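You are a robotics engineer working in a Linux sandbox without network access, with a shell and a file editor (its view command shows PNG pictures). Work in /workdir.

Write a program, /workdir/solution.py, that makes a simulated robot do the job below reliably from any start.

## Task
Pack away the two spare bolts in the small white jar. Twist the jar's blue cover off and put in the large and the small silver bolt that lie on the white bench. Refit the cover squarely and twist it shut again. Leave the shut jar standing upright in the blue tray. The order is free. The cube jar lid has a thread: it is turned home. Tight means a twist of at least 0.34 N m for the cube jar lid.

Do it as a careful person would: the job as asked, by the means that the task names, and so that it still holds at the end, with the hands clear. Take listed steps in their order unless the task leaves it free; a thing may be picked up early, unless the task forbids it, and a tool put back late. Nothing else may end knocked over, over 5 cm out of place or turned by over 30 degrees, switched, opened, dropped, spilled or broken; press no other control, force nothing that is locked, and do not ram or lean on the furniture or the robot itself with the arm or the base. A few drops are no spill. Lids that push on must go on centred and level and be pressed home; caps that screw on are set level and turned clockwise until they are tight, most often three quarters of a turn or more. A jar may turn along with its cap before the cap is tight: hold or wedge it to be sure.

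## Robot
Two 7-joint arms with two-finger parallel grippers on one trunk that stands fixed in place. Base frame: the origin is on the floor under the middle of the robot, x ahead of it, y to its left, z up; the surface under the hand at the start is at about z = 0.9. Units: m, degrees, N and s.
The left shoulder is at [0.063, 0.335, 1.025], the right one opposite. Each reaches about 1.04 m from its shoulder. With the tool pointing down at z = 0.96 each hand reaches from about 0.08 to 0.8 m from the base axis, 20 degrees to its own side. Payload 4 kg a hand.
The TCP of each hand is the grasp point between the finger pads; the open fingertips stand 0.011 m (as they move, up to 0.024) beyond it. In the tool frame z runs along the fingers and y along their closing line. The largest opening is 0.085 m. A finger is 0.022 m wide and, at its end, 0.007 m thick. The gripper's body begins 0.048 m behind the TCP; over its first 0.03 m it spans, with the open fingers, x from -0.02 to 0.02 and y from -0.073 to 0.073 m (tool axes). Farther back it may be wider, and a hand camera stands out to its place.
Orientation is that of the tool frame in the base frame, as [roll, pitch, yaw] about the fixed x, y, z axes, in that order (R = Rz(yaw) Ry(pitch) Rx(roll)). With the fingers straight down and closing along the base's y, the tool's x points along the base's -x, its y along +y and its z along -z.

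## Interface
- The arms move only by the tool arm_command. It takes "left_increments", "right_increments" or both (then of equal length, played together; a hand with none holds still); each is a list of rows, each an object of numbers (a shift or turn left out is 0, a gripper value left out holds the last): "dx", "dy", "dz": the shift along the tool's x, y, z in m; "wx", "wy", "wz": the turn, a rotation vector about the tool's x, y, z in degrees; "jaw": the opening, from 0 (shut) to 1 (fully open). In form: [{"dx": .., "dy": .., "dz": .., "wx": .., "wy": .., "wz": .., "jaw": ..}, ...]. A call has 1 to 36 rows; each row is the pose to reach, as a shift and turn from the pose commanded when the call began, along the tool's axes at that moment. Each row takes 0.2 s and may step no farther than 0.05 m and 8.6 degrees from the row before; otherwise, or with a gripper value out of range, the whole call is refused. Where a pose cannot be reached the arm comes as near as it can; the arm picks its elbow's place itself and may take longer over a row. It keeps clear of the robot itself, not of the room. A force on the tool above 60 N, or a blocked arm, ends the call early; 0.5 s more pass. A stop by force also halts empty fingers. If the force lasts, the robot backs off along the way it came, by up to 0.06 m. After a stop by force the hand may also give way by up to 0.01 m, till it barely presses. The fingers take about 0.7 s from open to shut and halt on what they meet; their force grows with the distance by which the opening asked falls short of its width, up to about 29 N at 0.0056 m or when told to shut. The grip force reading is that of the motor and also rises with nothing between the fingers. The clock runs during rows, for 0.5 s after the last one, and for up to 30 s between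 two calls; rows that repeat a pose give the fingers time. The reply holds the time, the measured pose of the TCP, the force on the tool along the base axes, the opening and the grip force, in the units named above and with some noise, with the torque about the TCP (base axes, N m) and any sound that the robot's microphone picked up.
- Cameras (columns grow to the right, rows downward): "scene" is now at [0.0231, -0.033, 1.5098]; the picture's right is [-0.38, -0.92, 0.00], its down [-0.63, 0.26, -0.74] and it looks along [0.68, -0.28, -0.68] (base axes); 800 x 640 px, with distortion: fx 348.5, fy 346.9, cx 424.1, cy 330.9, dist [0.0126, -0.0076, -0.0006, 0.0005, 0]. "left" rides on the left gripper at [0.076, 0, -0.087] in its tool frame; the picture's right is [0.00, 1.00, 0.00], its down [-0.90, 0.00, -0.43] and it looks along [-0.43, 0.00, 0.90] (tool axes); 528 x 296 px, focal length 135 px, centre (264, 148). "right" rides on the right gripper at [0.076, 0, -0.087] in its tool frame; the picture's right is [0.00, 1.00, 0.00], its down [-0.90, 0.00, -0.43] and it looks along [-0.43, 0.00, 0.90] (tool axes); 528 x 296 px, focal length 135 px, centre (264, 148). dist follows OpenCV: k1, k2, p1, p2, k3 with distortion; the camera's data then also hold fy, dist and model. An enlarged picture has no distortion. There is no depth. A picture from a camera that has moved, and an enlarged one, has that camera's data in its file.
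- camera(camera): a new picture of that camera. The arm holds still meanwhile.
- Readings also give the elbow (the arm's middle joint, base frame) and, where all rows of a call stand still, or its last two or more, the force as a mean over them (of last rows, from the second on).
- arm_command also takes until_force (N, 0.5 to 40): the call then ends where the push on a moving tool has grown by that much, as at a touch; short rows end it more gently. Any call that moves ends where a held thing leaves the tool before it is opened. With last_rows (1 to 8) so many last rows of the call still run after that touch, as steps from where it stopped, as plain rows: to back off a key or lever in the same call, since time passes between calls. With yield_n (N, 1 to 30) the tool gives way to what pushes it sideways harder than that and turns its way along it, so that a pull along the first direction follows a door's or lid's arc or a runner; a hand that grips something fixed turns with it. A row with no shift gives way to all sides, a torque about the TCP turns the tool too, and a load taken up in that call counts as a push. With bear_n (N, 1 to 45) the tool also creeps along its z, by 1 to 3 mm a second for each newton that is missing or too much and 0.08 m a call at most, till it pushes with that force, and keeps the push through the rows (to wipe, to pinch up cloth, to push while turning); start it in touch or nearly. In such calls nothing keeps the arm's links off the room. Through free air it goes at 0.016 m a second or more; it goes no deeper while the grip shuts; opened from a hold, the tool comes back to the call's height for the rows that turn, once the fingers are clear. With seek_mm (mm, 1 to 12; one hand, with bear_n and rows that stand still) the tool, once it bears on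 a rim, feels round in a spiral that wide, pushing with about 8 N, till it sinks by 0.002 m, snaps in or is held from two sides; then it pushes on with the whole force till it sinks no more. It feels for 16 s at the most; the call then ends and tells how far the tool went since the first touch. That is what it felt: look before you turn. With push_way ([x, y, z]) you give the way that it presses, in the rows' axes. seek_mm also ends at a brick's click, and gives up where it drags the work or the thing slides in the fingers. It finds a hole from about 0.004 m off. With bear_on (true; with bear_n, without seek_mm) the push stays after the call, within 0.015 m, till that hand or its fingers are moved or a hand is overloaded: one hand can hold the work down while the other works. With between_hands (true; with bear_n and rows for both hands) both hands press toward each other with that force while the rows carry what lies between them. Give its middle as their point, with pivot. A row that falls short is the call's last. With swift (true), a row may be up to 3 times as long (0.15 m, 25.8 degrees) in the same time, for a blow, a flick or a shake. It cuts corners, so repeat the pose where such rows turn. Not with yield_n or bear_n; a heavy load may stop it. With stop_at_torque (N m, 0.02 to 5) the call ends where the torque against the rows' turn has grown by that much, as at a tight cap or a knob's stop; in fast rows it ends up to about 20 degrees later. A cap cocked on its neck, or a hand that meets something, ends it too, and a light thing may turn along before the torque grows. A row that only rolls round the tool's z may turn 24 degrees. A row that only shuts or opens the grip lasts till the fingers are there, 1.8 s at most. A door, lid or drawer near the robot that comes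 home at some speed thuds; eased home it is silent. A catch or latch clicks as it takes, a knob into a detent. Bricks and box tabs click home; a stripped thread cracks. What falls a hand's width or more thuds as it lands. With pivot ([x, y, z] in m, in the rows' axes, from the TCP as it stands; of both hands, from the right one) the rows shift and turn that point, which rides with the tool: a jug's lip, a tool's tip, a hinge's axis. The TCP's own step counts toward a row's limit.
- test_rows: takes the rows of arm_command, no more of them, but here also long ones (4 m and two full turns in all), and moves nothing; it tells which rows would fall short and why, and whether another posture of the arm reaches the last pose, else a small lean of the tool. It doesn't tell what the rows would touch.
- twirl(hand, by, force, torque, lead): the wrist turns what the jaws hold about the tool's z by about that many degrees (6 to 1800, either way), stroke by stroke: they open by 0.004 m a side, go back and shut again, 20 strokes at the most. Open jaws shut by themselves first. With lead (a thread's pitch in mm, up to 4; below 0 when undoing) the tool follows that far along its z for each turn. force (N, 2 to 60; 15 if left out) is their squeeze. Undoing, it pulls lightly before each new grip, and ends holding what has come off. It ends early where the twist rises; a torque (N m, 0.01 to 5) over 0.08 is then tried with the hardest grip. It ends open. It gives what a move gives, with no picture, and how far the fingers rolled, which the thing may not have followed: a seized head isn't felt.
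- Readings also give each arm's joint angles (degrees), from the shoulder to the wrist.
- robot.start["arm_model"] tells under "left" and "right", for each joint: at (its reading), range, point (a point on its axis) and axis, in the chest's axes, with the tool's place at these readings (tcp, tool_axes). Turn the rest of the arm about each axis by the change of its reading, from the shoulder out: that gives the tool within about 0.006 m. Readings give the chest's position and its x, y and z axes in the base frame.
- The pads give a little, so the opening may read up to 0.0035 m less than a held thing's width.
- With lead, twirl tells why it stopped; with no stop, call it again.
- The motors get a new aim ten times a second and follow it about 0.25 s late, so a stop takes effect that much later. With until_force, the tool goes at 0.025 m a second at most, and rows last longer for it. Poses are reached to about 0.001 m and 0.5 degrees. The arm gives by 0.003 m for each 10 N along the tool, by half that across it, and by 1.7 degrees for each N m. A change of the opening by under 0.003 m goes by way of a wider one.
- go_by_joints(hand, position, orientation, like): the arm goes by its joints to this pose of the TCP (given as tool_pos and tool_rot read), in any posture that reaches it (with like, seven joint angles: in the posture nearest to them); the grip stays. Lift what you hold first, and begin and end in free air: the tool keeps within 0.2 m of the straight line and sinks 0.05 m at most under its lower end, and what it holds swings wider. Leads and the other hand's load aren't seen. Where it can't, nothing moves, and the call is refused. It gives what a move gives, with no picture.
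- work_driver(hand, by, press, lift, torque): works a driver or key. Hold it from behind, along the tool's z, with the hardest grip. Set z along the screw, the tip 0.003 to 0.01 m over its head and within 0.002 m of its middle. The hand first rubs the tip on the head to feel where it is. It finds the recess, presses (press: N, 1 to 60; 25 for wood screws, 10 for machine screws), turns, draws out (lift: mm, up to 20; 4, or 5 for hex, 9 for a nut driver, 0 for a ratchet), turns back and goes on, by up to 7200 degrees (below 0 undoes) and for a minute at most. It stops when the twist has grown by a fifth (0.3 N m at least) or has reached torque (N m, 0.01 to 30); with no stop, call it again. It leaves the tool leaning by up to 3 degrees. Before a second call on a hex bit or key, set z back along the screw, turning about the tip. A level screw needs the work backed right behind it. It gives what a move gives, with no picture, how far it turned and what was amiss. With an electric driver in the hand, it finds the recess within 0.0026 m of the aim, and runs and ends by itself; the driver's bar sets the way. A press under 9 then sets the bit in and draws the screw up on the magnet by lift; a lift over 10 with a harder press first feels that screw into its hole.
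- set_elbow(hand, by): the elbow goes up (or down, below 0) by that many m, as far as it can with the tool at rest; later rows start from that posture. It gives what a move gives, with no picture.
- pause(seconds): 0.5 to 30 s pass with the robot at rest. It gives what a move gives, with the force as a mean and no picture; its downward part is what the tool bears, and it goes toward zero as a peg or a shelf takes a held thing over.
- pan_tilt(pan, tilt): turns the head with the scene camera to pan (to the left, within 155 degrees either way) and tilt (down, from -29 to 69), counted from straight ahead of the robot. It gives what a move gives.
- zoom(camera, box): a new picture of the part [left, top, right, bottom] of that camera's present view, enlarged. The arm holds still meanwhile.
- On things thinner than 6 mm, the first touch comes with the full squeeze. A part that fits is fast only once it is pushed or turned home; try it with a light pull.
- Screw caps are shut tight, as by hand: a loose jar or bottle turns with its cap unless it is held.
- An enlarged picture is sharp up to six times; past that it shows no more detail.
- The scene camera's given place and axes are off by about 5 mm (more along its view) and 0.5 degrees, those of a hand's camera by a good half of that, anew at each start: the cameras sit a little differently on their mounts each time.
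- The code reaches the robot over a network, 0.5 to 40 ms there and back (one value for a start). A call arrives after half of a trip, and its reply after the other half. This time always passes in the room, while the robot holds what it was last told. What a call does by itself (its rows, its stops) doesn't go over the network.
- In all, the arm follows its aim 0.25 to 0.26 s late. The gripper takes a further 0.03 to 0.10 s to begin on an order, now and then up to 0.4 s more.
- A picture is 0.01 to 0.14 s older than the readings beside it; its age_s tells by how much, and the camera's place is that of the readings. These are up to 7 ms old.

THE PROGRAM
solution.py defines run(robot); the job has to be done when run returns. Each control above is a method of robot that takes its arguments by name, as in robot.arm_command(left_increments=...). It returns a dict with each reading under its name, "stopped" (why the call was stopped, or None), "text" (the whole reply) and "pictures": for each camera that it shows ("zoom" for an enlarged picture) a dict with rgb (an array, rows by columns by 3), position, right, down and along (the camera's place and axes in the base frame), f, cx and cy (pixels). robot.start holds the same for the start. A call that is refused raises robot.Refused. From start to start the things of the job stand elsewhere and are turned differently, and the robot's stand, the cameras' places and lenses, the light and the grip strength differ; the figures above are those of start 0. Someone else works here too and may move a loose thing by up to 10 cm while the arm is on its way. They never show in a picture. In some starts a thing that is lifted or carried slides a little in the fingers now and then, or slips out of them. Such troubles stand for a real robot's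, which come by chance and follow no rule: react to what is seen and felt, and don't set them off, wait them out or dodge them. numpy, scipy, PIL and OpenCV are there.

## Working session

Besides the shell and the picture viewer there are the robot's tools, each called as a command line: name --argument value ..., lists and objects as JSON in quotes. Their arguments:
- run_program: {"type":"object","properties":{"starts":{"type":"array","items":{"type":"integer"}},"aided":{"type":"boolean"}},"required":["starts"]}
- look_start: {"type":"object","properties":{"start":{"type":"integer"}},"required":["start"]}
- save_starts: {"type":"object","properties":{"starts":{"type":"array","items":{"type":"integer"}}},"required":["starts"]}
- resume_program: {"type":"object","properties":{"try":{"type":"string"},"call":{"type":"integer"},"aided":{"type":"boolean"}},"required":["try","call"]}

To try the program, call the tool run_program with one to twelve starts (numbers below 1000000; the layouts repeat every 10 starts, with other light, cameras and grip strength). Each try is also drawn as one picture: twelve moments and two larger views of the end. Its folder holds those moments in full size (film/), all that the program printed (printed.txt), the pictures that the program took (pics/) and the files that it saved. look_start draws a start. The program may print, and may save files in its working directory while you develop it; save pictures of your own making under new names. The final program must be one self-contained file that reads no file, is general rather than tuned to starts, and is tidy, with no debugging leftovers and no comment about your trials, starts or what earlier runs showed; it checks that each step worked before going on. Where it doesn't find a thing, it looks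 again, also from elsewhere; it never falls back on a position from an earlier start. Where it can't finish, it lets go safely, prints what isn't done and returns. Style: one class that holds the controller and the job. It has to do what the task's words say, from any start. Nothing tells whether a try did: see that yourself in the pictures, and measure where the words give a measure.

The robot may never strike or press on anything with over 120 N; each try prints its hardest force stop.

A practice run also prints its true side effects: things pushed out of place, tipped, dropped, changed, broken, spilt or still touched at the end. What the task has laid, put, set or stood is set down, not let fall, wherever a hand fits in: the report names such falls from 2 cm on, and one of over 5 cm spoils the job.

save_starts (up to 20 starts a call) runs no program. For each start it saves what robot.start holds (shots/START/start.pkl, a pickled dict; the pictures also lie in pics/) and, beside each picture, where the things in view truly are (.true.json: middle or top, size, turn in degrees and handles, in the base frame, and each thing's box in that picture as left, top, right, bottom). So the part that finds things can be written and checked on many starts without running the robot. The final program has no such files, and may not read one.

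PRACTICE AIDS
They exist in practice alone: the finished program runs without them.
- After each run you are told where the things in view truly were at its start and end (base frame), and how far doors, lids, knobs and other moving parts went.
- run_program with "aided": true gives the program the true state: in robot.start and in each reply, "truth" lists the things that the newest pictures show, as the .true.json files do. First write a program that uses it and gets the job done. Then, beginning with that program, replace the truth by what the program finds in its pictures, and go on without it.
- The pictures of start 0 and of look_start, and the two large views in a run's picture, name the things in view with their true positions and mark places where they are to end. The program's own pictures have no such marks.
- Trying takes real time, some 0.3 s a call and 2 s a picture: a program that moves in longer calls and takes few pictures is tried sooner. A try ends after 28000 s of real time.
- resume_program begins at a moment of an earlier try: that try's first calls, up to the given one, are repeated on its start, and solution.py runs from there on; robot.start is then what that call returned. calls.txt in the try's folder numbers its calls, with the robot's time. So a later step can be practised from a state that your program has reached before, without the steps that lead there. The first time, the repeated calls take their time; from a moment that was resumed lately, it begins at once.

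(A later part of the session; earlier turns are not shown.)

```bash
        """Best match of a lying bolt: (score, place, azimuth from head to tip, size)."""
        cell, point = 0.0006, np.r_[xy, BOLT_AXIS]
        rgb, seen, places = self.plan_view(picture, point, half + 0.026, cell)
        grey = np.log(rgb.mean(2) + 25)
        edges = (self.slope(grey - cv2.GaussianBlur(grey, (0, 0), 2), 0.7) * seen) ** 2
        edges /= np.abs(edges) + 0.012 ** 2
        field = np.dstack([edges.real, edges.imag, np.abs(edges)]).astype('f4')
        matches = []
        for size in BOLT_SIZES.values():
            for azimuth in azimuths:
                pattern = self.bolt_pattern(size, azimuth, point - picture['position'], cell)
                _, score, _, (u, v) = cv2.minMaxLoc(cv2.matchTemplate(field, pattern, cv2.TM_CCORR))
                matches.append((score, places[v + len(pattern) // 2, u + len(pattern) // 2], azimuth, size))
        return max(matches, key=lambda match: match[0])

    # ------------------------------------------------------------------ finding things

    def survey(self):
        """Find the jar, the lid, the tray, the bolts and the free bench with the head camera."""
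        for hand in HANDS:
            self.park(hand)
        if self.scene is None:
            self.call('pan_tilt', pan=0, tilt=52)
        self.scene = self.balanced(self.call('camera', camera='scene')['pictures']['scene'])
        centres = [np.array([0.52, y]) for y in (0.3, -0.05, -0.4)]
        tiles = [self.look('scene', np.r_[centre, BENCH], 0.26) for centre in centres]

        def best(kind, top):
            score, pose = max((self.find_blue(tile, kind, top) for tile in tiles), key=lambda fit: fit[0])
            return score, np.r_[self.sighted(self.scene, pose[:3], top)[:2], pose[3:]] if score else None

        score, jar = max((self.find_mouth(tile, centre, 0.27, 0.001) for tile, centre in zip(tiles, centres)),
                         key=lambda match: match[0])
        is_open = score > 0.8
        score, lid = best('lid', LID_LAID if is_open else LID_SHUT)
        if score < 0.4:
            raise RuntimeError('the jar or its lid is not to be seen')
        jar, self.lid = (jar, lid) if is_open else (lid, None)
        if self.jar is None or self.distance(jar, self.jar) > 0.02:
            self.jar = jar
        score, self.tray = best('tray', BENCH + TRAY_HEIGHT)
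        if score < 0.4:
            raise RuntimeError('the tray is not to be seen')
        self.map_clutter(jar)
        self.bolts = []
        if self.packed < 2:
            self.note_bolts(sum((self.find_specks(tile, centre, 0.3) for tile, centre in zip(tiles, centres)), []))

    def map_clutter(self, jar):
        """Distance of each bench cell from the bench's edge and from all but the jar and its lid."""
        cell = 0.002
        rgb, seen, places = self.plan_view(self.scene, (0.5, 0.0, BENCH), 0.66, cell)
        grey = rgb.mean(2)
        plain = (np.abs(self.slope(np.log(grey + 25), 0.7)) < 0.035) & (grey > 110) & (np.ptp(rgb, axis=2) < 35)
        plain = cv2.morphologyEx((plain & seen).astype('u1'), cv2.MORPH_OPEN, np.ones((7, 7), 'u1'))
        labels = cv2.connectedComponents(plain, connectivity=4)[1]
        free = labels == 1 + np.argmax(np.bincount(labels.ravel(), (grey > 170).ravel(), 2)[1:])
        free = cv2.medianBlur(free.astype('u1'), 7) > 0
        for z in np.linspace(BENCH, LID_SHUT, 4):
            free |= self.distance(places, self.sighted(self.scene, np.r_[jar, z], BENCH)) < 0.055
        if self.lid is not None:
            free |= self.distance(places, self.lid) < 0.06
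        self.clutter = (places[0, 0], cell, cv2.distanceTransform(free.astype('u1'), cv2.DIST_L2, 5) * cell)

    def note_bolts(self, specks):
        for _, place in sorted(specks, key=lambda speck: -speck[0]):
            reachable = self.distance(place, SHOULDER[self.nearer_hand(place)]) < 0.78
            known = any(self.distance(place, other) < 0.025 for other in self.bolts + self.not_bolts)
            if reachable and not known and self.distance(place, self.jar) > JAR_RADIUS + 0.008:
                self.bolts.append(place)

    def look_down(self, hand, xy, level, radius, z=CLEAR, azimuth=None):
        """Picture of a place from straight above."""
        azimuth = self.bearing(hand, xy) if azimuth is None else azimuth
        self.hover(hand, xy[:2] - CAMERA_OUT * self.heading(azimuth), azimuth, z)
        return self.look(hand, np.r_[xy[:2], level], radius)

    def search_bolts(self):
        """Look with the hand cameras where the head camera is blind, then all over the bench."""
        stations = [self.sighted(self.scene, np.r_[self.jar, JAR_TOP], BENCH)[:2], self.tray[:2] + (0.05, 0)]
        stations += [np.array([x, y]) for y in (0.3, 0.08, -0.14, -0.36) for x in (0.42, 0.6)]
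        for station in stations:
            if len(self.bolts) >= 2 - self.packed:
                return
            hand = self.nearer_hand(station)
            if hand in self.parked or self.now[hand + '_grip_width'] < 0.08:
                self.park(hand)
                self.jaws(hand, FULL_JAW)
            picture = self.look_down(hand, station, BENCH, 0.14, CLEAR + 0.09)
            self.note_bolts(self.find_specks(picture, station, 0.16))
        if not self.bolts:
            self.not_bolts = []
            raise RuntimeError('a bolt is not to be found')

    def calibrate(self, hand):
        """Find how the hand camera sits on its mount, from two opposite views of the shut jar."""
        if hand in self.camera_error:
            return
        self.jar = self.measure(hand, 'lid', self.jar, LID_SHUT)[:2]
        frames, places = [], []
        for turn in (60, -60):
            azimuth = self.bearing(hand, self.jar) + turn
            self.hover(hand, self.jar - 0.04 * self.heading(azimuth), azimuth)
            score, pose = self.find_blue(self.look(hand, np.r_[self.jar, LID_SHUT], 0.05), 'lid', LID_SHUT)
            if score < 0.6:
                raise RuntimeError('the jar is no longer where it was seen')
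            frames.append(self.pose(hand)[1])
            places.append(pose)
        matrix = np.vstack([(frames[0] - frames[1])[:2], frames[0][2], frames[1][2]])
        misfit = np.r_[(places[1] - places[0])[:2], LID_SHUT - places[0][2], LID_SHUT - places[1][2]]
        error = np.linalg.lstsq(matrix, misfit, rcond=None)[0]
        if np.abs(error).max() > 0.012:
            raise RuntimeError('two views of the jar disagree')
        self.camera_error[hand] = error
        self.jar = (places[0] + frames[0] @ error)[:2]

    def measure(self, hand, kind, xy, top, azimuth=None):
        """Pose of the lid, the tray or the jar's mouth from close above; from higher up if it has moved."""
        radius = 0.085 if kind == 'tray' else 0.055
        for wide in (False, False, True, False, False):
            span = 0.16 if wide else radius
            picture = self.look_down(hand, xy, top, span, CLEAR + 0.14 * wide, azimuth)
            if kind == 'mouth':
                score, pose = self.find_mouth(picture, xy[:2], span - 0.025, 0.001 if wide else 0.0004)
                score -= 0.2
            else:
                score, pose = self.find_blue(picture, kind, top, xy)
            if score > 0.5:
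                centred, xy = self.distance(pose, xy) < 0.02, pose
                if centred and not wide:
                    return pose
        raise RuntimeError(f'the {"jar" if kind == "mouth" else kind} is no longer where it was seen')

    def lid_in_hand(self):
        """Middle of the top of the lid that the right hand holds, in the tool frame."""
        tcp, axes = self.pose('right')
        guess = tcp + LID_GRIP * axes[:, 2]
        score, pose = self.find_blue(self.look('right', guess, 0.048), 'lid', guess[2], guess)
        if score < 0.45:
            raise RuntimeError('the lid is not square in the fingers')
        return axes.T @ (pose - tcp)

    # ------------------------------------------------------------------ choosing places

    def room(self, places):
        """Distance from places to the nearest bolt, clutter or edge of the bench."""
        corner, cell, distances = self.clutter
        cells = np.clip(np.round((places - corner) / cell).astype(int), 0, len(distances) - 1)
        gaps = [self.distance(places, bolt) - 0.018 for bolt in self.bolts]
        return np.min([distances[cells[..., 1], cells[..., 0]]] + gaps, 0)

    def tray_gap(self, places):
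        """Distance from places to the tray's outer wall, below zero within it."""
        turn = Rotation.from_rotvec([0, 0, self.tray[2]]).as_matrix()[:2, :2]
        return np.abs((places - self.tray[:2]) @ turn).max(-1) - TRAY_HALF

    @staticmethod
    def bench_places():
        return np.mgrid[0.3:0.72:0.01, -0.5:0.4:0.01].reshape(2, -1).T

    def work_margin(self, places):
        """By how much places leave both hands the reach and the room to work on a jar there."""
        margins = [EASY_REACH - self.distance(places, SHOULDER[hand]) for hand in HANDS]
        margins += [places[..., 0] - 0.42, self.room(places) - 0.05, self.tray_gap(places) - 0.06]
        margins += [self.distance(places, bolt) - 0.09 for bolt in self.bolts]
        for lane in (places + (0, y) for y in (0.0, 0.045, 0.09, 0.135)):
            margins.append(self.room(lane) - 0.06)
            if self.lid is not None:
                margins.append(self.distance(lane, self.lid) - 0.105)
        return np.min(margins, 0)

    def lid_place(self):
        """A free place near the jar, out of the way of the holding hand and of the bolts."""
        places = self.bench_places()
        margins = [EASY_REACH - 0.02 - self.distance(places, SHOULDER['right']), self.room(places) - 0.07]
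        margins += [self.distance(places, self.jar + (0, y)) - 0.125 for y in (0.0, 0.07, 0.14)]
        margins += [self.distance(places, bolt) - 0.1 for bolt in self.bolts]
        behind = np.maximum(places[:, 0] - self.jar[0], 0)
        cost = self.distance(places, self.jar) + behind - 20 * np.minimum(np.min(margins, 0), 0)
        return places[np.argmin(cost)]

    def finger_room(self, xy, azimuth, opening):
        """Gap that the open hand leaves to the other things when it comes down at a place."""
        across = np.outer((-1, 1), self.heading(azimuth + 90))
        tips, knuckles = xy + across * (opening / 2 + 0.004), xy + across * (opening / 2 + 0.025)
        gaps = [np.abs(self.tray_gap(tips)) - 0.012,
                self.distance(np.vstack([tips, knuckles]), self.jar) - JAR_RADIUS - 0.021]
        others = [(bolt, 0.016) for bolt in self.bolts] + [(self.lid, LID_RADIUS)] * (self.lid is not None)
        gaps += [self.distance(tips, place) - radius - 0.012 for place, radius in others
                 if self.distance(place, xy) > 0.02]
        return min(gap.min() for gap in gaps)

    # ------------------------------------------------------------------ the jar

    def lift_jar(self, hand, azimuth, clearance):
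        """Take the jar from above and raise it; return the TCP's height at the grip."""
        is_open = self.lid is not None
        self.jar = self.measure(hand, 'mouth' if is_open else 'lid', self.jar, JAR_TOP if is_open else LID_SHUT,
                                azimuth)[:2]
        self.jaws(hand, FULL_JAW)
        self.hover(hand, self.jar, azimuth, JAR_TOP + 0.035)
        height = JAR_TOP - 0.004
        if self.lower(hand, height, axes=self.downward(hand, np.r_[self.jar, height], azimuth)):
            raise RuntimeError('the fingers met something on the way down to the jar')
        self.take(hand, 'jar' if is_open else 'lid')
        self.rise(hand, height + clearance)
        return height

    def stand_jar(self, hand, xy, height):
        """Carry the jar to a place and set it down there; tell whether it met the level it should."""
        point, axes = self.load[hand][1]
        self.move(hand, np.r_[xy, self.aim[hand][0][2]], axes, step=0.025)
        touch = self.lower(hand, height, beyond=0.008)
        if touch is None or touch > height + 0.018:
            self.rise(hand, CLEAR)
            return False
        self.jar = np.array(xy)
        self.jaws(hand, FULL_JAW)
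        self.rise(hand, CLEAR)
        return True

    def make_room(self):
        """Move the jar if the hands cannot work on it where it stands."""
        places = self.bench_places()
        margins = self.work_margin(places)
        if self.work_margin(self.jar) >= min(0.0, margins.max() - 0.01):
            return
        target = places[np.argmin(self.distance(places, self.jar) - 20 * np.minimum(margins - 0.015, 0))]
        hand = self.nearer_hand(self.jar, target)
        over_tray = self.tray_gap(np.linspace(self.jar, target, 20)).min() < JAR_RADIUS + 0.015
        height = self.lift_jar(hand, self.bearing(hand, self.jar), 0.045 if over_tray else 0.022)
        if not self.stand_jar(hand, target, height):
            raise RuntimeError('the place for the jar was not free')

    def clamp(self):
        """Take hold of the jar's body with the left hand, from the side."""
        axes = self.tool_axes(-90, 18)
        self.jaws('left', FULL_JAW)
        self.swing('left', np.r_[self.jar + (0, 0.18), BENCH + 0.18], axes, (-40, 60, -47, 112, -52, 46, 142))
        self.clamping = True
        self.move('left', np.r_[self.jar + (0, 0.09), BENCH + 0.085], axes)
        for y, z in ((0.06, 0.055), (0.004, 0.035)):
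            if self.move('left', np.r_[self.jar + (0, y), BENCH + z], axes, step=0.005, until_force=4.0):
                raise RuntimeError('the holding hand met something on its way to the jar')
        self.grip('left', 'jar')

    def unclamp(self):
        self.jaws('left', FULL_JAW)
        point = self.aim['left'][0]
        self.move('left', point + (0, 0.06, 0.022), step=0.02)
        self.move('left', point + (0, 0.17, 0.15))
        self.clamping = False
        self.park('left')

    # ------------------------------------------------------------------ the lid

    def stroke_ends(self):
        """Azimuths between which the right hand turns clear of the left one and of its wrist's stop."""
        return max(-122.0, self.bearing('right', self.jar) - 165), -45.0

    def regrip_lid(self, azimuth, top):
        self.jaws('right', 2 * LID_RADIUS + 0.01)
        self.move('right', np.r_[self.jar, top + LID_GRIP], self.tool_axes(azimuth))
        self.grip('right', 'lid')

    def turn_lid(self, azimuth, pace, **guard):
        """Turn the held lid about the jar's axis; return the angle turned and whether it was stopped."""
        before, point = self.azimuth('right'), self.aim['right'][0]
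        spin = Rotation.from_rotvec([0, 0, azimuth - before], degrees=True)
        pivot = np.r_[self.jar, 0]
        stopped = self.move('right', pivot + spin.apply(point - pivot), self.tool_axes(azimuth), turn=pace, **guard)
        return abs(self.azimuth('right') - before), stopped

    def open_jar(self):
        """Twist the lid off and lay it on the bench."""
        self.jar = self.measure('right', 'lid', self.jar, LID_SHUT, -45.0)[:2]
        if self.work_margin(self.jar) < -0.01:
            self.make_room()
            self.jar = self.measure('right', 'lid', self.jar, LID_SHUT, -45.0)[:2]
        first, last = self.stroke_ends()
        self.jaws('right', FULL_JAW)
        self.hover('right', self.jar, first, JAR_TOP + 0.035)
        if self.lower('right', LID_SHUT + LID_GRIP):
            raise RuntimeError('the fingers met something on the way down to the lid')
        self.grip('right', 'lid')
        self.clamp()
        self.tight = False
        turned = 0.0
        while True:
            angle, stopped = self.turn_lid(last, 6.0, stop_at_torque=1.8)
            turned += angle
            top = LID_SHUT + min(turned, THREAD_TURN) * THREAD_PITCH / 360
            if stopped or turned > 3 * THREAD_TURN:
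                raise RuntimeError('the lid does not come off')
            if turned > THREAD_TURN + 10 and not self.move('right', np.r_[self.jar, top + LID_GRIP + 0.014],
                                                           step=0.002, until_force=4.0):
                break
            self.regrip_lid(first, top)
        place = self.lid_place()
        self.load['right'] = ('lid', (np.r_[place, LID_LAID + LID_GRIP], self.aim['right'][1]))
        azimuth = max(self.bearing('right', place) + np.arange(-90, 1, 15),
                      key=lambda angle: min(self.finger_room(place, angle, FULL_JAW), 0.02) - 1e-5 * abs(angle - last))
        self.hover('right', place, azimuth, JAR_TOP + 0.035)
        touch = self.lower('right', LID_LAID + LID_GRIP, beyond=0.005)
        if touch is None or touch > LID_LAID + LID_GRIP + 0.012:
            raise RuntimeError('the place for the lid was not free')
        self.jaws('right', FULL_JAW)
        self.lid = place
        self.rise('right', CLEAR)
        self.unclamp()

    def take_lid(self):
        self.lid = self.measure('right', 'lid', self.lid, LID_LAID)[:2]
        bearing = self.bearing('right', self.lid)
        azimuth = max(bearing + np.arange(-90, 91, 15), key=lambda angle:
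                      min(self.finger_room(self.lid, angle, FULL_JAW), 0.02) - 1e-5 * abs(angle - bearing))
        self.jaws('right', FULL_JAW)
        self.hover('right', self.lid, azimuth)
        if self.lower('right', LID_LAID + LID_GRIP):
            raise RuntimeError('the fingers met something on the way down to the lid')
        self.take('right', 'lid')

    def seat_lid(self, azimuth):
        """Set the held lid squarely on the jar's neck."""
        axes = self.tool_axes(azimuth)
        seated = LID_SHUT + THREAD_TURN * THREAD_PITCH / 360
        for _ in range(3):
            self.jar = self.measure('right', 'mouth', self.jar, JAR_TOP, azimuth)
            offset = axes @ self.lid_in_hand()
            self.move('right', np.r_[self.jar - offset[:2], CLEAR], axes)
            touch = self.lower('right', seated - offset[2], beyond=0.006)
            if touch is not None and touch + offset[2] < seated + 0.0035:
                self.load.pop('right')
                self.lid = None
                return seated
        raise RuntimeError('the lid does not sit on the neck')

    def shut_jar(self):
        """Refit the lid and turn it home."""
        last, first = self.stroke_ends()
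        self.take_lid()
        seated = self.seat_lid(first)
        self.clamp()
        turned = 0.0
        for _ in range(8):
            angle, stopped = self.turn_lid(last, 4.0, stop_at_torque=SNUG_TORQUE, bear_n=5.0)
            turned += angle
            snug = stopped or abs(self.now['right_torque'][2]) > SNUG_TORQUE
            self.regrip_lid(first, seated - min(turned, THREAD_TURN) * THREAD_PITCH / 360)
            if snug:
                break
        if not snug or turned < 0.65 * THREAD_TURN:
            raise RuntimeError('the lid does not run on its thread')
        for azimuth in (first - 35, last):
            if self.turn_lid(azimuth, 1.1, stop_at_torque=TIGHT_TORQUE)[1]:
                break
            if abs(self.now['right_torque'][2]) > TIGHT_TORQUE:
                break
            self.regrip_lid(self.azimuth('right'), LID_SHUT)
        else:
            raise RuntimeError('the lid does not get tight')
        self.tight = True
        self.jaws('right', FULL_JAW)
        self.rise('right', CLEAR)
        self.unclamp()

    # ------------------------------------------------------------------ the bolts

    def take_bolt(self, hand):
        """Pick up the first bolt of the list; return how far its middle lies ahead of the TCP."""
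        guess = self.bolts[0]
        picture = self.look_down(hand, guess, BOLT_AXIS, 0.055)
        score, place, axis, size = self.find_bolt(picture, guess, 0.03, np.arange(0, 360, 7.5))
        if score < 0.28:
            self.not_bolts.append(guess)
            raise RuntimeError('a bolt is no longer where it was seen')
        self.bolts[0] = place
        bearing, opening = self.bearing(hand, place), 0.03
        lengthwise = bearing + self.wrap(axis - bearing, 180)
        azimuth = max(lengthwise + np.array([0, -15, 15, -30, 30]), key=lambda angle:
                      min(self.finger_room(place, angle, opening), 0.006) - 1e-5 * abs(angle - lengthwise))
        self.jaws(hand, opening)
        self.hover(hand, place, azimuth)
        picture = self.look(hand, np.r_[place, BOLT_AXIS], 0.04)
        score, place, axis, size = self.find_bolt(picture, place, 0.008, axis + np.arange(-6, 7, 3))
        if score < 0.25:
            raise RuntimeError('a bolt is no longer where it was seen')
        ahead = (size[0] / 2 - 0.008) * self.heading(axis)
        self.hover(hand, place - ahead, azimuth)
        height = BENCH + 0.0234
        touch = self.lower(hand, height, 0.004, self.downward(hand, np.r_[place, height], azimuth))
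        if touch is not None and touch > height + 0.004:
            raise RuntimeError('the fingers met something on the way down to a bolt')
        self.rise(hand, (touch or height) + 0.0015)
        self.take(hand, 'bolt')
        self.bolts.pop(0)
        return ahead @ self.heading(azimuth)

    def pack_bolt(self):
        """Take a bolt, lower it into the jar as far as the hand fits, and let it go there."""
        hand = self.nearer_hand(self.bolts[0])
        ahead = self.take_bolt(hand)
        self.jar = self.measure(hand, 'mouth', self.jar, JAR_TOP)
        azimuth = self.azimuth(hand)
        self.hover(hand, self.jar - 0.4 * ahead * self.heading(azimuth), azimuth)
        touch = self.lower(hand, JAR_TOP - 0.015)
        if touch is not None and touch > JAR_TOP - 0.005:
            raise RuntimeError('the fingers met the rim of the jar')
        if touch is not None:
            self.rise(hand, touch + 0.002)
        self.jaws(hand, self.now[hand + '_grip_width'] + 0.006)
        self.rise(hand, CLEAR)
        self.jaws(hand, 0.0)
        if self.holds(hand, 'bolt'):
            raise RuntimeError('the bolt stayed in the fingers')
        self.jar = self.measure(hand, 'mouth', self.jar, JAR_TOP)
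        self.packed += 1

    # ------------------------------------------------------------------ the job

    def stand_in_tray(self):
        hand = self.nearer_hand(self.jar, self.tray[:2])
        azimuth = self.bearing(hand, self.tray)
        height = self.lift_jar(hand, azimuth, CLEAR - JAR_TOP + 0.004)
        for _ in range(3):
            self.tray = self.measure(hand, 'tray', self.tray, BENCH + TRAY_HEIGHT, azimuth)[[0, 1, 3]]
            if self.stand_jar(hand, self.tray[:2], height + TRAY_FLOOR):
                return
        raise RuntimeError('the jar does not go into the tray')

    def advance(self):
        """Survey the bench and do what is left; tell whether the job was found done."""
        self.survey()
        if self.tight and self.lid is None and self.tray_gap(self.jar) < -0.015:
            return True
        if self.packed < 2:
            self.search_bolts()
        if self.lid is None and not self.tight:
            for hand in HANDS:
                self.calibrate(hand)
            self.make_room()
            self.open_jar()
        while self.packed < 2:
            self.search_bolts()
            self.make_room()
            self.pack_bolt()
        if self.lid is not None:
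            self.bolts = []
            self.make_room()
            self.shut_jar()
        self.stand_in_tray()
        return False

    def work(self):
        for _ in range(10):
            try:
                if self.advance():
                    print('Done: both bolts are in the jar, its lid is tight and it stands in the blue tray.')
                    return
            except (RuntimeError, self.robot.Refused) as trouble:
                print('Looking again:', trouble)
                try:
                    self.let_go()
                except (RuntimeError, self.robot.Refused) as trouble:
                    print('While letting go:', trouble)
        left = [f'{2 - self.packed} bolt(s) not in the jar'] * (self.packed < 2)
        left += ['lid not shut tight'] * (not self.tight) + ['jar not seen standing in the tray']
        print('Not done:', '; '.join(left))


def run(robot):
    JarPacker(robot).work()
E
cat > hook.py <<'E'


# ---- development logging
import sys, pickle, time, traceback
_LOG = open('log.txt', 'w', buffering=1)
_PICS = []
_N = [0]
def _fmt(v):
    if isinstance(v, (tuple, list)): return '(' + ' '.join(_fmt(a) for a in v) + ')'
    if isinstance(v, np.ndarray): return '[' + ' '.join('%.4f' % a for a in v.ravel()[:6]) + ']'
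    if isinstance(v, (float, np.floating)): return '%.4f' % v
    if isinstance(v, dict): return '<d>'
    return str(v)
_SEEN = {}
_call0 = JarPacker.call
def _call(self, name, **kw):
    r = _call0(self, name, **kw); _N[0] += 1
    stack = '/'.join(f.name for f in traceback.extract_stack()[:-1] if f.name in JarPacker.__dict__ and f.name not in ('work', 'advance', 'play'))
    h = kw.get('hand') or ('left' if 'left_increments' in kw else 'right' if 'right_increments' in kw else None)
    s = '%d t%.0f %s' % (_N[0], self.now['time_s'], stack)
    if h:
        n = self.now
        s += ' %s p%s az%.0f F%s T%s w%.4f q%s' % (h[0], n[h + '_tool_pos'], n[h + '_tool_rot'][2], n[h + '_contact_force'], n[h + '_torque'], n[h + '_grip_width'], [round(a) for a in n[h + '_joint angles']])
        s = s.replace(', ', ' ')
    extra = [l for l in r['text'].split('\n') if l and not l.startswith(('left_', 'right_', 'chest', 'head', 'time_s', 'stopped'))]
    if r.get('stopped'): s += ' STOP:' + str(r['stopped'])[:90]
    if extra and name != 'zoom' and name != 'camera': s += ' ' + str(extra)[:160]
    print(s, file=_LOG)
    for t in r.get('truth') or []:
        if 'centre' in t and any(k in t['name'] for k in ('jar', 'bolt', 'blue tray')):
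            now = (t['centre'], t['yaw'], t['tilt'])
            if _SEEN.get(t['name']) != now: print('      TRUTH', t['name'], *now, file=_LOG)
            _SEEN[t['name']] = now
    for c, p in (r.get('pictures') or {}).items():
        _PICS.append(dict(n=_N[0], stack=stack, cam=kw.get('camera'), pic=dict(p, rgb=cv2.imencode('.png', p['rgb'])[1]), truth=dict(_SEEN), err=dict(self.camera_error), pose={a: self.pose(a) for a in HANDS}))
    return r
JarPacker.call = _call
def _wrap(name):
    f = getattr(JarPacker, name)
    def g(self, *a, **k):
        t = time.process_time()
        r = f(self, *a, **k)
        if name == 'survey': print('    = survey jar', _fmt(self.jar), 'lid', _fmt(self.lid), 'tray', _fmt(self.tray), 'bolts', _fmt(self.bolts), file=_LOG)
        elif name == 'calibrate': print('    = calibrate', a, _fmt(self.camera_error[a[0]]), _fmt(self.jar), file=_LOG)
        else: print('    =', name, a[1] if name == 'find_blue' else '', _fmt(r), 'cpu%.1f' % (time.process_time() - t), file=_LOG)
        return r
    setattr(JarPacker, name, g)
for _n in ('find_blue', 'find_mouth', 'find_specks', 'find_bolt', 'survey', 'calibrate', 'lid_in_hand', 'turn_lid', 'lid_place'): _wrap(_n)
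_print0 = print
def print(*a, **k):
    _print0(*a, **k)
    if 'file' not in k: _print0('!!!', *a, file=_LOG)
def run(robot):
    try: JarPacker(robot).work()
    finally:
        print('calls', _N[0], 'pics', len(_PICS))
        pickle.dump(_PICS, open('pics.pkl', 'wb'))
E
cat > build.sh <<'E'
cd /workdir/dev; cat core.py hook.py > ../solution.py
E
cat > off.py <<'E'
import importlib.util, numpy as np, pickle, cv2, glob, time
np.set_printoptions(precision=4,suppress=True,linewidth=170)
import core
from core import *
def bare(i=0):
    class R: pass
    r=R(); r.start=pickle.load(open(f'/workdir/shots/{i}/start.pkl','rb')); return JarPacker(r)
def pics(run):
    ps=pickle.load(open(glob.glob(f'/workdir/runs/{run}/pics.pkl')[0],'rb'))
    for p in ps: p['pic']['rgb']=cv2.imdecode(p['pic']['rgb'],1)
    return ps
def fixed(J,p):
    pic=J.balanced(p['pic'])
    if p['cam'] in p['err']: pic['position']=pic['position']+p['pose'][p['cam']][1]@p['err'][p['cam']]
    return pic
E
python3 - <<'E'
import sys; sys.path.insert(0,'/workdir/dev')
from off import *
from v0 import DATA
for k,d in DATA.items():
    J=bare(); J.parked=set(HANDS); J.scene=1
    q=[e['pic'] for e in d[:4]]
    J.call=lambda name,**kw:{'pictures':{'scene' if name=='camera' else 'zoom':q.pop(0)}}
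    t=time.time(); J.survey(); T=d[-1]['truth']
    places=J.bench_places(); m=J.work_margin(places)
    target = places[np.argmin(J.distance(places, J.jar) - 20 * np.minimum(m - 0.015, 0))]
    print(k[9:],'%.1fs'%(time.time()-t),J.jar.round(3),J.lid,J.tray.round(3),[b.round(3) for b in J.bolts],'margin %.3f'%J.work_margin(J.jar),target,J.lid_place())
E
```

```text
10 4.2s [0.476 0.098] None [ 0.521 -0.313 -0.317] [array([ 0.399, -0.136])] margin 0.042 [0.48 0.1 ] [ 0.41 -0.01]
11 3.2s [0.53  0.043] None [ 0.625 -0.202 -0.527] [array([0.415, 0.27 ]), array([0.389, 0.066])] margin 0.039 [0.53 0.04] [ 0.51 -0.08]
12 4.2s [0.565 0.099] None [ 0.63  -0.331  0.44 ] [array([0.669, 0.261]), array([0.434, 0.018])] margin -0.024 [0.53 0.08] [ 0.56 -0.03]
13 4.1s [0.469 0.053] None [ 0.369 -0.317 -0.091] [array([0.461, 0.275]), array([ 0.457, -0.057])] margin 0.009 [0.49 0.05] [ 0.4  -0.14]
15 4.5s [0.465 0.048] None [ 0.505 -0.188  0.03 ] [array([ 0.502, -0.038]), array([ 0.345, -0.004])] margin 0.005 [0.46 0.06] [ 0.41 -0.08]
16 4.1s [0.569 0.041] None [ 0.498 -0.315  0.439] [array([ 0.536, -0.174]), array([0.435, 0.306])] margin 0.010 [0.56 0.04] [ 0.51 -0.07]
17 3.7s [0.511 0.001] None [ 0.591 -0.174 -0.544] [array([0.402, 0.117])] margin 0.030 [0.51 0.  ] [ 0.45 -0.11]
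18 6.3s [0.478 0.046] None [ 0.434 -0.489 -0.16 ] [array([0.512, 0.153]), array([0.467, 0.12 ])] margin -0.059 [ 0.51 -0.1 ] [ 0.43 -0.07]
19 9.7s [0.511 0.109] None [ 0.597 -0.16   0.659] [array([0.399, 0.256]), array([ 0.398, -0.043])] margin -0.006 [0.54 0.06] [ 0.51 -0.02]
4 7.0s [0.563 0.05 ] None [ 0.536 -0.099  0.243] [array([0.658, 0.209]), array([ 0.63 , -0.141])] margin 0.009 [0.55 0.05] [ 0.57 -0.23]
```

```bash
cd /workdir/dev; sh build.sh
```

```text
(no output)
```

run_program --starts '[3,10]' --aided true

```text
start 3: the program ran to its end; ended at 341 s after 198 calls; force stops 0; side effects: none; picture: runs/013_start3/film.png
truly, at the start (base frame, m): cube jar middle [0.47, 0.05, 0.938], turned -90.0 degrees; large bolt middle [0.46, 0.27, 0.907], turned -168.0 degrees; small bolt middle [0.46, -0.064, 0.905], turned -111.0 degrees; blue tray top [0.369, -0.321, 0.902], turned -5.0 degrees; cube jar lid middle [0.47, 0.05, 0.971], turned -90.0 degrees; blue tray middle [0.369, -0.321, 0.916], turned -5.0 degrees; fibreboard offcut middle [0.653, 0.063, 0.903], turned -125.0 degrees; usb stick middle [0.676, -0.035, 0.904], turned -70.0 degrees; yellow cube middle [0.7, -0.128, 0.915], turned -102.0 degrees; red cube middle [0.7, -0.175, 0.915], turned -89.0 degrees; green cube middle [0.7, -0.222, 0.915], turned -100.0 degrees; marker pen middle [0.65, 0.34, 0.909], turned -78.0 degrees
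truly, at the end (base frame, m): cube jar middle [0.37, -0.322, 0.94], turned -93.0 degrees; large bolt middle [0.372, -0.326, 0.913], turned 140.0 degrees; blue tray top [0.369, -0.321, 0.902], turned -5.0 degrees; cube jar lid middle [0.37, -0.322, 0.974], turned -135.0 degrees; blue tray middle [0.369, -0.321, 0.916], turned -5.0 degrees; belt conveyor middle [0.735, -0.752, 0.941], turned -92.0 degrees; marker pen middle [0.65, 0.34, 0.909], turned -78.0 degrees
Looking again: the jar or its lid is not to be seen
Looking again: the jar or its lid is not to be seen
Looking again: the jar or its lid is not to be seen
Looking again: the jar or its lid is not to be seen
Looking again: the jar or its lid is not to be seen
Looking again: the jar or its lid is not to be seen
Looking again: the jar or its lid is not to be seen
Looking again: the jar or its lid is not to be seen
Looking again: the jar or its lid is not to be seen
Not done: jar not seen standing in the tray
calls 198 pics 60

start 10: the program ran to its end; ended at 414 s after 226 calls; force stops 0; side effects: none; picture: runs/013_start10/film.png
truly, at the start (base frame, m): cube jar middle [0.47, 0.1, 0.938], turned -90.0 degrees; large bolt middle [0.536, 0.107, 0.907], turned 171.0 degrees; small bolt middle [0.397, -0.138, 0.905], turned -38.0 degrees; blue tray top [0.515, -0.309, 0.902], turned -18.0 degrees; cube jar lid middle [0.47, 0.1, 0.971], turned -90.0 degrees; blue tray middle [0.515, -0.309, 0.916], turned -18.0 degrees; fibreboard offcut middle [0.653, 0.113, 0.903], turned -125.0 degrees
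truly, at the end (base frame, m): cube jar middle [0.514, -0.311, 0.94], turned -92.0 degrees; blue tray top [0.515, -0.309, 0.902], turned -18.0 degrees; cube jar lid middle [0.514, -0.311, 0.974], turned -148.0 degrees; marker pen middle [0.65, 0.39, 0.909], turned -78.0 degrees; belt conveyor middle [0.735, -0.702, 0.941], turned -92.0 degrees; blue tray middle [0.515, -0.309, 0.916], turned -18.0 degrees
Looking again: it found no way there; nothing moved
Looking again: the jar or its lid is not to be seen
Looking again: the jar or its lid is not to be seen
Looking again: the jar or its lid is not to be seen
Looking again: the jar or its lid is not to be seen
Looking again: the jar or its lid is not to be seen
Looking again: the jar or its lid is not to be seen
Looking again: the jar or its lid is not to be seen
Looking again: the jar or its lid is not to be seen
Not done: jar not seen standing in the tray
calls 225 pics 62
```

```bash
cd /workdir/runs/013_start3; grep -v "TRUTH" log.txt | sed -e 's/ q\[.*\]//' | awk '/survey jar/{n++} {print}' | head -215 | cut -c1-175 | grep -v "hover/\|park/" 
```

```text
3 t11 survey
4 t11 survey
5 t11 survey/look
6 t11 survey/look
7 t11 survey/look
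    = find_mouth  (0.5052 [0.5780 0.2680]) cpu0.3
    = find_mouth  (0.6104 [0.6030 -0.1020]) cpu0.2
    = find_mouth  (0.5870 [0.6040 -0.1940]) cpu0.3
    = find_blue lid (0.7704 [0.4775 0.0553 0.9685]) cpu0.1
    = find_blue lid (0.9969 [0.4756 0.0548 0.9708]) cpu0.0
    = find_blue lid (0.0000 None) cpu0.1
    = find_blue tray (0.0000 None) cpu0.2
    = find_blue tray (0.0000 None) cpu0.3
    = find_blue tray (1.0000 [0.3644 -0.3125 0.9433 -0.0858]) cpu0.2
    = find_specks  ((1.9000 [0.4593 0.2753])) cpu0.2
    = find_specks  ((1.9000 [0.4579 -0.0560])) cpu0.2
    = find_specks  () cpu0.2
    = survey jar [0.4693 0.0541] lid None tray [0.3715 -0.3189 -0.0858] bolts ([0.4593 0.2753] [0.4579 -0.0560])
10 t20 calibrate/measure/look_down/look
    = find_blue lid (1.0000 [0.4695 0.0523 0.9728]) cpu0.1
12 t22 calibrate/look
    = find_blue lid (1.0000 [0.4668 0.0507 0.9732]) cpu0.0
15 t28 calibrate/look
    = find_blue lid (1.0000 [0.4719 0.0511 0.9731]) cpu0.0
    = calibrate ('left',) [0.0019 0.0022 -0.0049] [0.4695 0.0494]
20 t38 calibrate/measure/look_down/look
    = find_blue lid (1.0000 [0.4748 0.0499 0.9783]) cpu0.1
22 t41 calibrate/look
    = find_blue lid (1.0000 [0.4719 0.0536 0.9788]) cpu0.0
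25 t46 calibrate/look
    = find_blue lid (1.0000 [0.4732 0.0454 0.9788]) cpu0.0
    = calibrate ('right',) [-0.0040 -0.0027 0.0008] [0.4702 0.0492]
27 t48 open_jar/measure/look_down/look
    = find_blue lid (1.0000 [0.4699 0.0492 0.9776]) cpu0.1
28 t49 open_jar/jaws r p[0.4166 0.1021 1.0256] az-45 F[0.5 -0.4 0.7] T[0.01 -0.02 0.01] w0.0850
30 t55 open_jar/lower r p[0.4709 0.0489 0.983] az-122 F[0.1 0.3 -0.1] T[0.03 0.01 0.02] w0.0850
31 t56 open_jar/grip/jaws r p[0.4708 0.0489 0.9831] az-122 F[-0.6 0.9 -0.4] T[-0.02 -0.03 0.01] w0.0684
32 t57 open_jar/clamp/jaws l p[0.3601 0.5495 1.1698] az-24 F[0.4 -0.4 -0.7] T[-0.01 -0.02 0.02] w0.0852
33 t60 open_jar/clamp/swing l p[0.4696 0.2291 1.0799] az-90 F[-0.3 0.8 -0.6] T[0.01 -0.01 -0.01] w0.0852
34 t62 open_jar/clamp/move l p[0.4708 0.1389 0.9853] az-91 F[0.0 -1.0 0.0] T[-0.01 -0.03 -0.02] w0.0852
35 t65 open_jar/clamp/move l p[0.4709 0.1095 0.9552] az-91 F[0.3 -0.7 -0.7] T[-0.02 0.01 0.01] w0.0852
36 t68 open_jar/clamp/move l p[0.4703 0.0526 0.9345] az-91 F[-0.8 0.5 0.4] T[0.03 0.01 0.01] w0.0852
37 t70 open_jar/clamp/grip/jaws l p[0.471 0.0535 0.9344] az-91 F[0.8 -0.5 -0.6] T[0.05 -0.01 0.0] w0.0593
38 t74 open_jar/turn_lid/move r p[0.4708 0.0488 0.984] az-45 F[0.3 -0.1 2.0] T[0.04 0.02 -0.03] w0.0684
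    = turn_lid  (76.6436 False) cpu0.0
39 t74 open_jar/regrip_lid/jaws r p[0.4706 0.049 0.9829] az-45 F[1.0 -0.7 -0.8] T[0.02 -0.01 0.02] w0.0798
40 t77 open_jar/regrip_lid/move r p[0.4705 0.0488 0.9829] az-122 F[-0.2 -0.3 -1.5] T[0.04 -0.02 0.03] w0.0798
41 t79 open_jar/regrip_lid/grip/jaws r p[0.4706 0.0486 0.9838] az-122 F[0.6 0.4 2.3] T[-0.03 0.03 -0.01] w0.0688
42 t83 open_jar/turn_lid/move r p[0.471 0.049 0.9849] az-45 F[1.1 -1.1 3.3] T[0.0 0.05 -0.08] w0.0688
    = turn_lid  (76.6436 False) cpu0.0
43 t84 open_jar/regrip_lid/jaws r p[0.4698 0.0489 0.9835] az-45 F[-0.7 0.4 -1.4] T[-0.03 0.03 -0.01] w0.0796
44 t87 open_jar/regrip_lid/move r p[0.4696 0.0488 0.9845] az-122 F[-0.9 0.2 0.0] T[-0.03 -0.01 0.01] w0.0796
45 t88 open_jar/regrip_lid/grip/jaws r p[0.4704 0.0493 0.985] az-122 F[0.2 -2.2 -1.0] T[-0.03 -0.02 -0.01] w0.0685
46 t92 open_jar/turn_lid/move r p[0.471 0.0487 0.9858] az-45 F[1.6 -1.6 2.3] T[0.0 0.05 -0.08] w0.0685
    = turn_lid  (76.6436 False) cpu0.0
47 t93 open_jar/regrip_lid/jaws r p[0.471 0.0496 0.9847] az-45 F[-0.3 -0.2 -0.4] T[0.0 0.03 0.02] w0.0794
48 t96 open_jar/regrip_lid/move r p[0.4703 0.0492 0.9847] az-122 F[-1.2 -0.2 -0.7] T[0.02 -0.03 0.0] w0.0794
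49 t97 open_jar/regrip_lid/grip/jaws r p[0.4707 0.0488 0.9852] az-122 F[1.7 0.1 0.7] T[-0.01 -0.06 0.01] w0.0681
50 t101 open_jar/turn_lid/move r p[0.4701 0.0492 0.9857] az-45 F[0.2 -0.6 -0.3] T[0.03 0.04 -0.01] w0.0681
    = turn_lid  (76.6436 False) cpu0.0
51 t103 open_jar/move r p[0.4707 0.0488 0.9994] az-45 F[0.2 0.0 -0.1] T[0.01 -0.01 0.01] w0.0681
    = lid_place  [0.4000 -0.1400] cpu0.0
54 t112 open_jar/lower r p[0.4007 -0.1398 0.9184] az-45 F[-0.9 0.4 0.3] T[-0.02 0.05 0.02] w0.0681
55 t113 open_jar/jaws r p[0.4007 -0.1398 0.9184] az-45 F[0.7 0.5 -0.4] T[0.03 -0.03 0.02] w0.0850
56 t115 open_jar/rise/move r p[0.4001 -0.1406 1.0241] az-45 F[0.3 0.9 -0.2] T[-0.01 -0.01 0.02] w0.0850
57 t116 open_jar/unclamp/jaws l p[0.4708 0.0533 0.9344] az-91 F[0.1 -0.7 0.1] T[0.0 -0.02 -0.01] w0.0852
58 t118 open_jar/unclamp/move l p[0.471 0.1134 0.9557] az-91 F[-0.9 -0.7 0.1] T[0.02 -0.01 -0.03] w0.0852
59 t120 open_jar/unclamp/move l p[0.4712 0.2232 1.0839] az-91 F[0.4 -0.3 -0.6] T[0.03 0.03 0.0] w0.0852
66 t139 pack_bolt/take_bolt/look_down/look
    = find_bolt  (0.3783 [0.4593 0.2705] 187.5000 (0.0303 0.0053 0.0073 0.0039)) cpu0.8
67 t141 pack_bolt/take_bolt/jaws l p[0.3828 0.2871 1.0248] az-8 F[-0.4 -0.1 0.1] T[0.02 -0.02 0.02] w0.0302
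69 t143 pack_bolt/take_bolt/look
    = find_bolt  (0.3542 [0.4587 0.2693] 193.5000 (0.0303 0.0053 0.0073 0.0039)) cpu0.1
71 t150 pack_bolt/take_bolt/lower l p[0.4662 0.2715 0.9233] az8 F[-0.5 0.5 0.7] T[0.01 0.01 0.01] w0.0302
72 t151 pack_bolt/take_bolt/rise/move l p[0.4659 0.2724 0.9254] az8 F[-0.1 0.5 -0.2] T[-0.03 -0.01 0.02] w0.0302
73 t152 pack_bolt/take_bolt/take/grip/jaws l p[0.4659 0.2724 0.9255] az8 F[0.6 0.0 0.1] T[0.02 -0.03 0.01] w0.0153
76 t156 pack_bolt/measure/look_down/look
    = find_mouth  (0.9553 [0.4707 0.0488]) cpu0.1
78 t162 pack_bolt/lower l p[0.4729 0.0473 0.9599] az-35 F[-0.1 0.3 0.2] T[0.0 0.02 0.0] w0.0153
79 t163 pack_bolt/jaws l p[0.4731 0.0472 0.9604] az-35 F[0.3 0.1 1.8] T[0.06 -0.01 0.03] w0.0219
80 t165 pack_bolt/rise/move l p[0.4738 0.0474 1.0248] az-35 F[0.1 -0.6 -0.3] T[-0.05 -0.01 0.02] w0.0219
81 t166 pack_bolt/jaws l p[0.4738 0.0474 1.0248] az-35 F[0.2 1.0 0.4] T[0.0 0.01 -0.01] w0.0000
83 t167 pack_bolt/measure/look_down/look
    = find_mouth  (0.9641 [0.4711 0.0476]) cpu0.1
88 t178 pack_bolt/take_bolt/look_down/look
    = find_bolt  (0.5387 [0.4591 -0.0644] 247.5000 (0.0240 0.0040 0.0056 0.0029)) cpu0.8
89 t181 pack_bolt/take_bolt/jaws r p[0.3964 -0.0997 1.0248] az35 F[-0.7 0.1 0.6] T[-0.01 0.02 0.03] w0.0296
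91 t183 pack_bolt/take_bolt/look
    = find_bolt  (0.4869 [0.4585 -0.0644] 247.5000 (0.0240 0.0040 0.0056 0.0029)) cpu0.1
93 t190 pack_bolt/take_bolt/lower r p[0.4603 -0.0609 0.9235] az68 F[0.0 -0.2 0.5] T[0.0 -0.02 0.0] w0.0296
94 t191 pack_bolt/take_bolt/rise/move r p[0.4605 -0.0605 0.9246] az68 F[0.9 0.0 0.1] T[0.04 0.0 0.01] w0.0296
95 t192 pack_bolt/take_bolt/take/grip/jaws r p[0.4605 -0.0605 0.9246] az68 F[0.1 -0.6 0.2] T[-0.02 0.0 -0.01] w0.0112
98 t196 pack_bolt/measure/look_down/look
    = find_mouth  (0.9721 [0.4711 0.0472]) cpu0.1
100 t201 pack_bolt/lower r p[0.4722 0.0486 0.96] az43 F[0.5 0.1 0.8] T[0.01 0.0 0.02] w0.0112
101 t202 pack_bolt/jaws r p[0.4722 0.0485 0.9601] az43 F[-0.6 0.2 0.8] T[-0.02 0.0 -0.02] w0.0176
102 t204 pack_bolt/rise/move r p[0.4715 0.0486 1.0249] az43 F[0.6 0.1 0.4] T[-0.01 -0.01 -0.02] w0.0176
103 t205 pack_bolt/jaws r p[0.4716 0.0486 1.0248] az43 F[0.0 0.0 -0.1] T[0.01 0.0 -0.01] w0.0000
105 t207 pack_bolt/measure/look_down/look
    = find_mouth  (0.9712 [0.4711 0.0472]) cpu0.1
107 t209 shut_jar/take_lid/measure/look_down/look
    = find_blue lid (1.0000 [0.4006 -0.1406 0.9133]) cpu0.1
108 t210 shut_jar/take_lid/jaws r p[0.3349 -0.1788 1.0243] az30 F[0.4 0.5 0.6] T[0.03 0.02 0.01] w0.0852
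110 t218 shut_jar/take_lid/lower r p[0.3998 -0.1408 0.9184] az30 F[-0.4 0.2 -0.1] T[-0.01 0.02 0.01] w0.0852
111 t219 shut_jar/take_lid/take/grip/jaws r p[0.4 -0.1408 0.9186] az30 F[-0.2 -0.7 -0.3] T[0.04 0.0 0.01] w0.0683
114 t224 shut_jar/seat_lid/measure/look_down/look
    = find_mouth  (0.9707 [0.4715 0.0472]) cpu0.1
115 t224 shut_jar/seat_lid/lid_in_hand/look
    = find_blue lid (0.9782 [0.4175 0.1004 1.0287]) cpu0.1
    = lid_in_hand  [0.0014 0.0006 -0.0032] cpu0.2
116 t226 shut_jar/seat_lid/move r p[0.4712 0.0488 1.027] az-45 F[0.3 0.0 0.2] T[-0.01 0.02 -0.02] w0.0683
117 t230 shut_jar/seat_lid/lower r p[0.4714 0.049 0.9805] az-45 F[-0.9 0.1 0.7] T[0.01 -0.04 0.02] w0.0683
118 t232 shut_jar/clamp/jaws l p[0.3605 0.5503 1.17] az-24 F[0.0 0.0 0.0] T[-0.02 -0.04 0.02] w0.0856
119 t235 shut_jar/clamp/swing l p[0.4716 0.2271 1.08] az-89 F[-0.8 -0.6 0.2] T[0.01 0.04 0.01] w0.0856
120 t237 shut_jar/clamp/move l p[0.4729 0.136 0.9847] az-91 F[-0.2 0.7 0.3] T[0.0 0.01 -0.03] w0.0856
121 t240 shut_jar/clamp/move l p[0.4721 0.1067 0.9552] az-91 F[0.5 -0.5 0.1] T[-0.01 0.01 0.0] w0.0856
122 t243 shut_jar/clamp/move l p[0.4714 0.0518 0.9363] az-91 F[0.4 0.1 -0.6] T[0.0 -0.03 0.02] w0.0856
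123 t245 shut_jar/clamp/grip/jaws l p[0.4711 0.0518 0.9363] az-91 F[-2.4 0.2 2.5] T[0.0 0.01 0.04] w0.0596
124 t250 shut_jar/turn_lid/move r p[0.472 0.0484 0.979] az-122 F[0.3 0.5 6.1] T[-0.07 0.3 0.09] w0.0683
    = turn_lid  (76.9166 False) cpu0.0
125 t251 shut_jar/regrip_lid/jaws r p[0.472 0.0484 0.9791] az-122 F[-0.5 -0.2 -0.3] T[-0.01 0.03 -0.01] w0.0793
126 t254 shut_jar/regrip_lid/move r p[0.4721 0.0451 0.9833] az-45 F[-0.6 0.3 -0.7] T[-0.04 0.02 0.0] w0.0793
127 t256 shut_jar/regrip_lid/grip/jaws r p[0.4727 0.0463 0.9846] az-45 F[2.4 2.4 2.9] T[0.01 -0.11 0.0] w0.0687
128 t261 shut_jar/turn_lid/move r p[0.4713 0.0468 0.9836] az-122 F[-0.1 1.3 4.7] T[0.0 0.3 0.04] w0.0687
    = turn_lid  (76.7700 False) cpu0.0
129 t262 shut_jar/regrip_lid/jaws r p[0.4713 0.0467 0.9837] az-122 F[0.0 0.0 0.1] T[-0.02 0.01 0.04] w0.0794
130 t265 shut_jar/regrip_lid/move r p[0.4723 0.0462 0.9825] az-46 F[0.6 -0.8 1.3] T[-0.01 0.0 -0.01] w0.0794
131 t266 shut_jar/regrip_lid/grip/jaws r p[0.4727 0.0468 0.9827] az-45 F[1.9 2.8 1.0] T[-0.08 -0.13 -0.02] w0.0680
132 t271 shut_jar/turn_lid/move r p[0.4714 0.0467 0.9819] az-122 F[-0.7 0.8 5.3] T[0.03 0.38 0.07] w0.0680
    = turn_lid  (77.0205 False) cpu0.0
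133 t273 shut_jar/regrip_lid/jaws r p[0.4713 0.0465 0.9819] az-122 F[0.0 0.5 -0.7] T[0.02 0.02 0.01] w0.0791
134 t276 shut_jar/regrip_lid/move r p[0.4716 0.0471 0.9818] az-45 F[0.3 0.4 -0.9] T[-0.02 0.01 0.01] w0.0791
135 t277 shut_jar/regrip_lid/grip/jaws r p[0.4719 0.0469 0.9821] az-45 F[-0.1 2.0 0.9] T[0.03 -0.1 -0.01] w0.0684
136 t279 shut_jar/turn_lid/move r p[0.4718 0.047 0.9818] az-67 F[-0.2 0.7 2.2] T[0.12 -0.04 -0.27] w0.0684
    = turn_lid  (21.4395 True) cpu0.0
137 t280 shut_jar/regrip_lid/jaws r p[0.4717 0.0471 0.9817] az-66 F[1.0 0.0 0.2] T[-0.01 -0.01 0.0] w0.0791
138 t282 shut_jar/regrip_lid/move r p[0.4712 0.0478 0.9833] az-45 F[0.0 0.0 -0.7] T[-0.01 0.02 0.02] w0.0791
139 t283 shut_jar/regrip_lid/grip/jaws r p[0.4713 0.0479 0.9835] az-45 F[0.6 -0.1 1.1] T[0.02 -0.03 0.02] w0.0689
140 t291 shut_jar/turn_lid/move r p[0.4711 0.0481 0.983] az-65 F[-1.4 -0.2 1.3] T[0.04 0.03 0.06] w0.0689
    = turn_lid  (20.1020 True) cpu0.0
141 t292 shut_jar/jaws r p[0.471 0.048 0.9832] az-65 F[-0.1 0.0 1.0] T[0.03 -0.01 -0.01] w0.0850
142 t293 shut_jar/rise/move r p[0.4703 0.0482 1.0253] az-65 F[0.2 0.1 0.0] T[0.0 0.04 0.0] w0.0850
143 t294 shut_jar/unclamp/jaws l p[0.471 0.0511 0.9358] az-93 F[-0.5 -0.3 -0.5] T[0.01 0.0 0.01] w0.0856
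144 t296 shut_jar/unclamp/move l p[0.4732 0.11 0.957] az-93 F[-0.5 0.0 0.0] T[-0.01 -0.02 0.02] w0.0856
145 t298 shut_jar/unclamp/move l p[0.4761 0.2204 1.0854] az-93 F[0.4 -0.3 -0.1] T[-0.03 -0.03 0.04] w0.0856
149 t305 stand_in_tray/lift_jar/measure/look_down/look
    = find_blue lid (1.0000 [0.4710 0.0475 0.9774]) cpu0.1
150 t306 stand_in_tray/lift_jar/jaws r p[0.3946 0.0425 1.0256] az3 F[-0.5 -0.8 0.5] T[0.0 0.02 0.0] w0.0850
152 t311 stand_in_tray/lift_jar/lower r p[0.4701 0.0472 0.9717] az3 F[0.4 -0.1 0.1] T[0.02 0.01 -0.01] w0.0850
153 t312 stand_in_tray/lift_jar/take/grip/jaws r p[0.47 0.0473 0.9721] az3 F[-0.4 -0.2 0.7] T[0.0 0.01 0.02] w0.0690
154 t314 stand_in_tray/lift_jar/rise/move r p[0.4705 0.0474 1.0261] az3 F[-0.2 -0.4 -1.6] T[0.0 0.04 -0.01] w0.0690
156 t317 stand_in_tray/measure/look_down/look
    = find_blue tray (0.9942 [0.3686 -0.3216 0.9367 -0.0943]) cpu0.3
157 t319 stand_in_tray/stand_jar/move r p[0.3682 -0.3222 1.0244] az3 F[-0.1 1.1 0.3] T[-0.02 0.01 0.0] w0.0690
158 t323 stand_in_tray/stand_jar/lower r p[0.3689 -0.3223 0.9743] az3 F[-1.1 0.8 1.0] T[-0.01 0.0 0.0] w0.0690
159 t324 stand_in_tray/stand_jar/jaws r p[0.3689 -0.3223 0.9743] az3 F[0.5 -0.3 -0.4] T[-0.02 -0.01 -0.01] w0.0850
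160 t325 stand_in_tray/stand_jar/rise/move r p[0.3685 -0.3223 1.0256] az3 F[0.9 -0.2 1.3] T[-0.02 0.0 -0.02] w0.0850
163 t330 survey
164 t330 survey/look
165 t330 survey/look
166 t330 survey/look
    = find_mouth  (0.4997 [0.5780 0.2680]) cpu0.3
    = find_mouth  (0.6018 [0.6030 -0.1020]) cpu0.3
    = find_mouth  (0.5847 [0.6040 -0.1940]) cpu0.3
```

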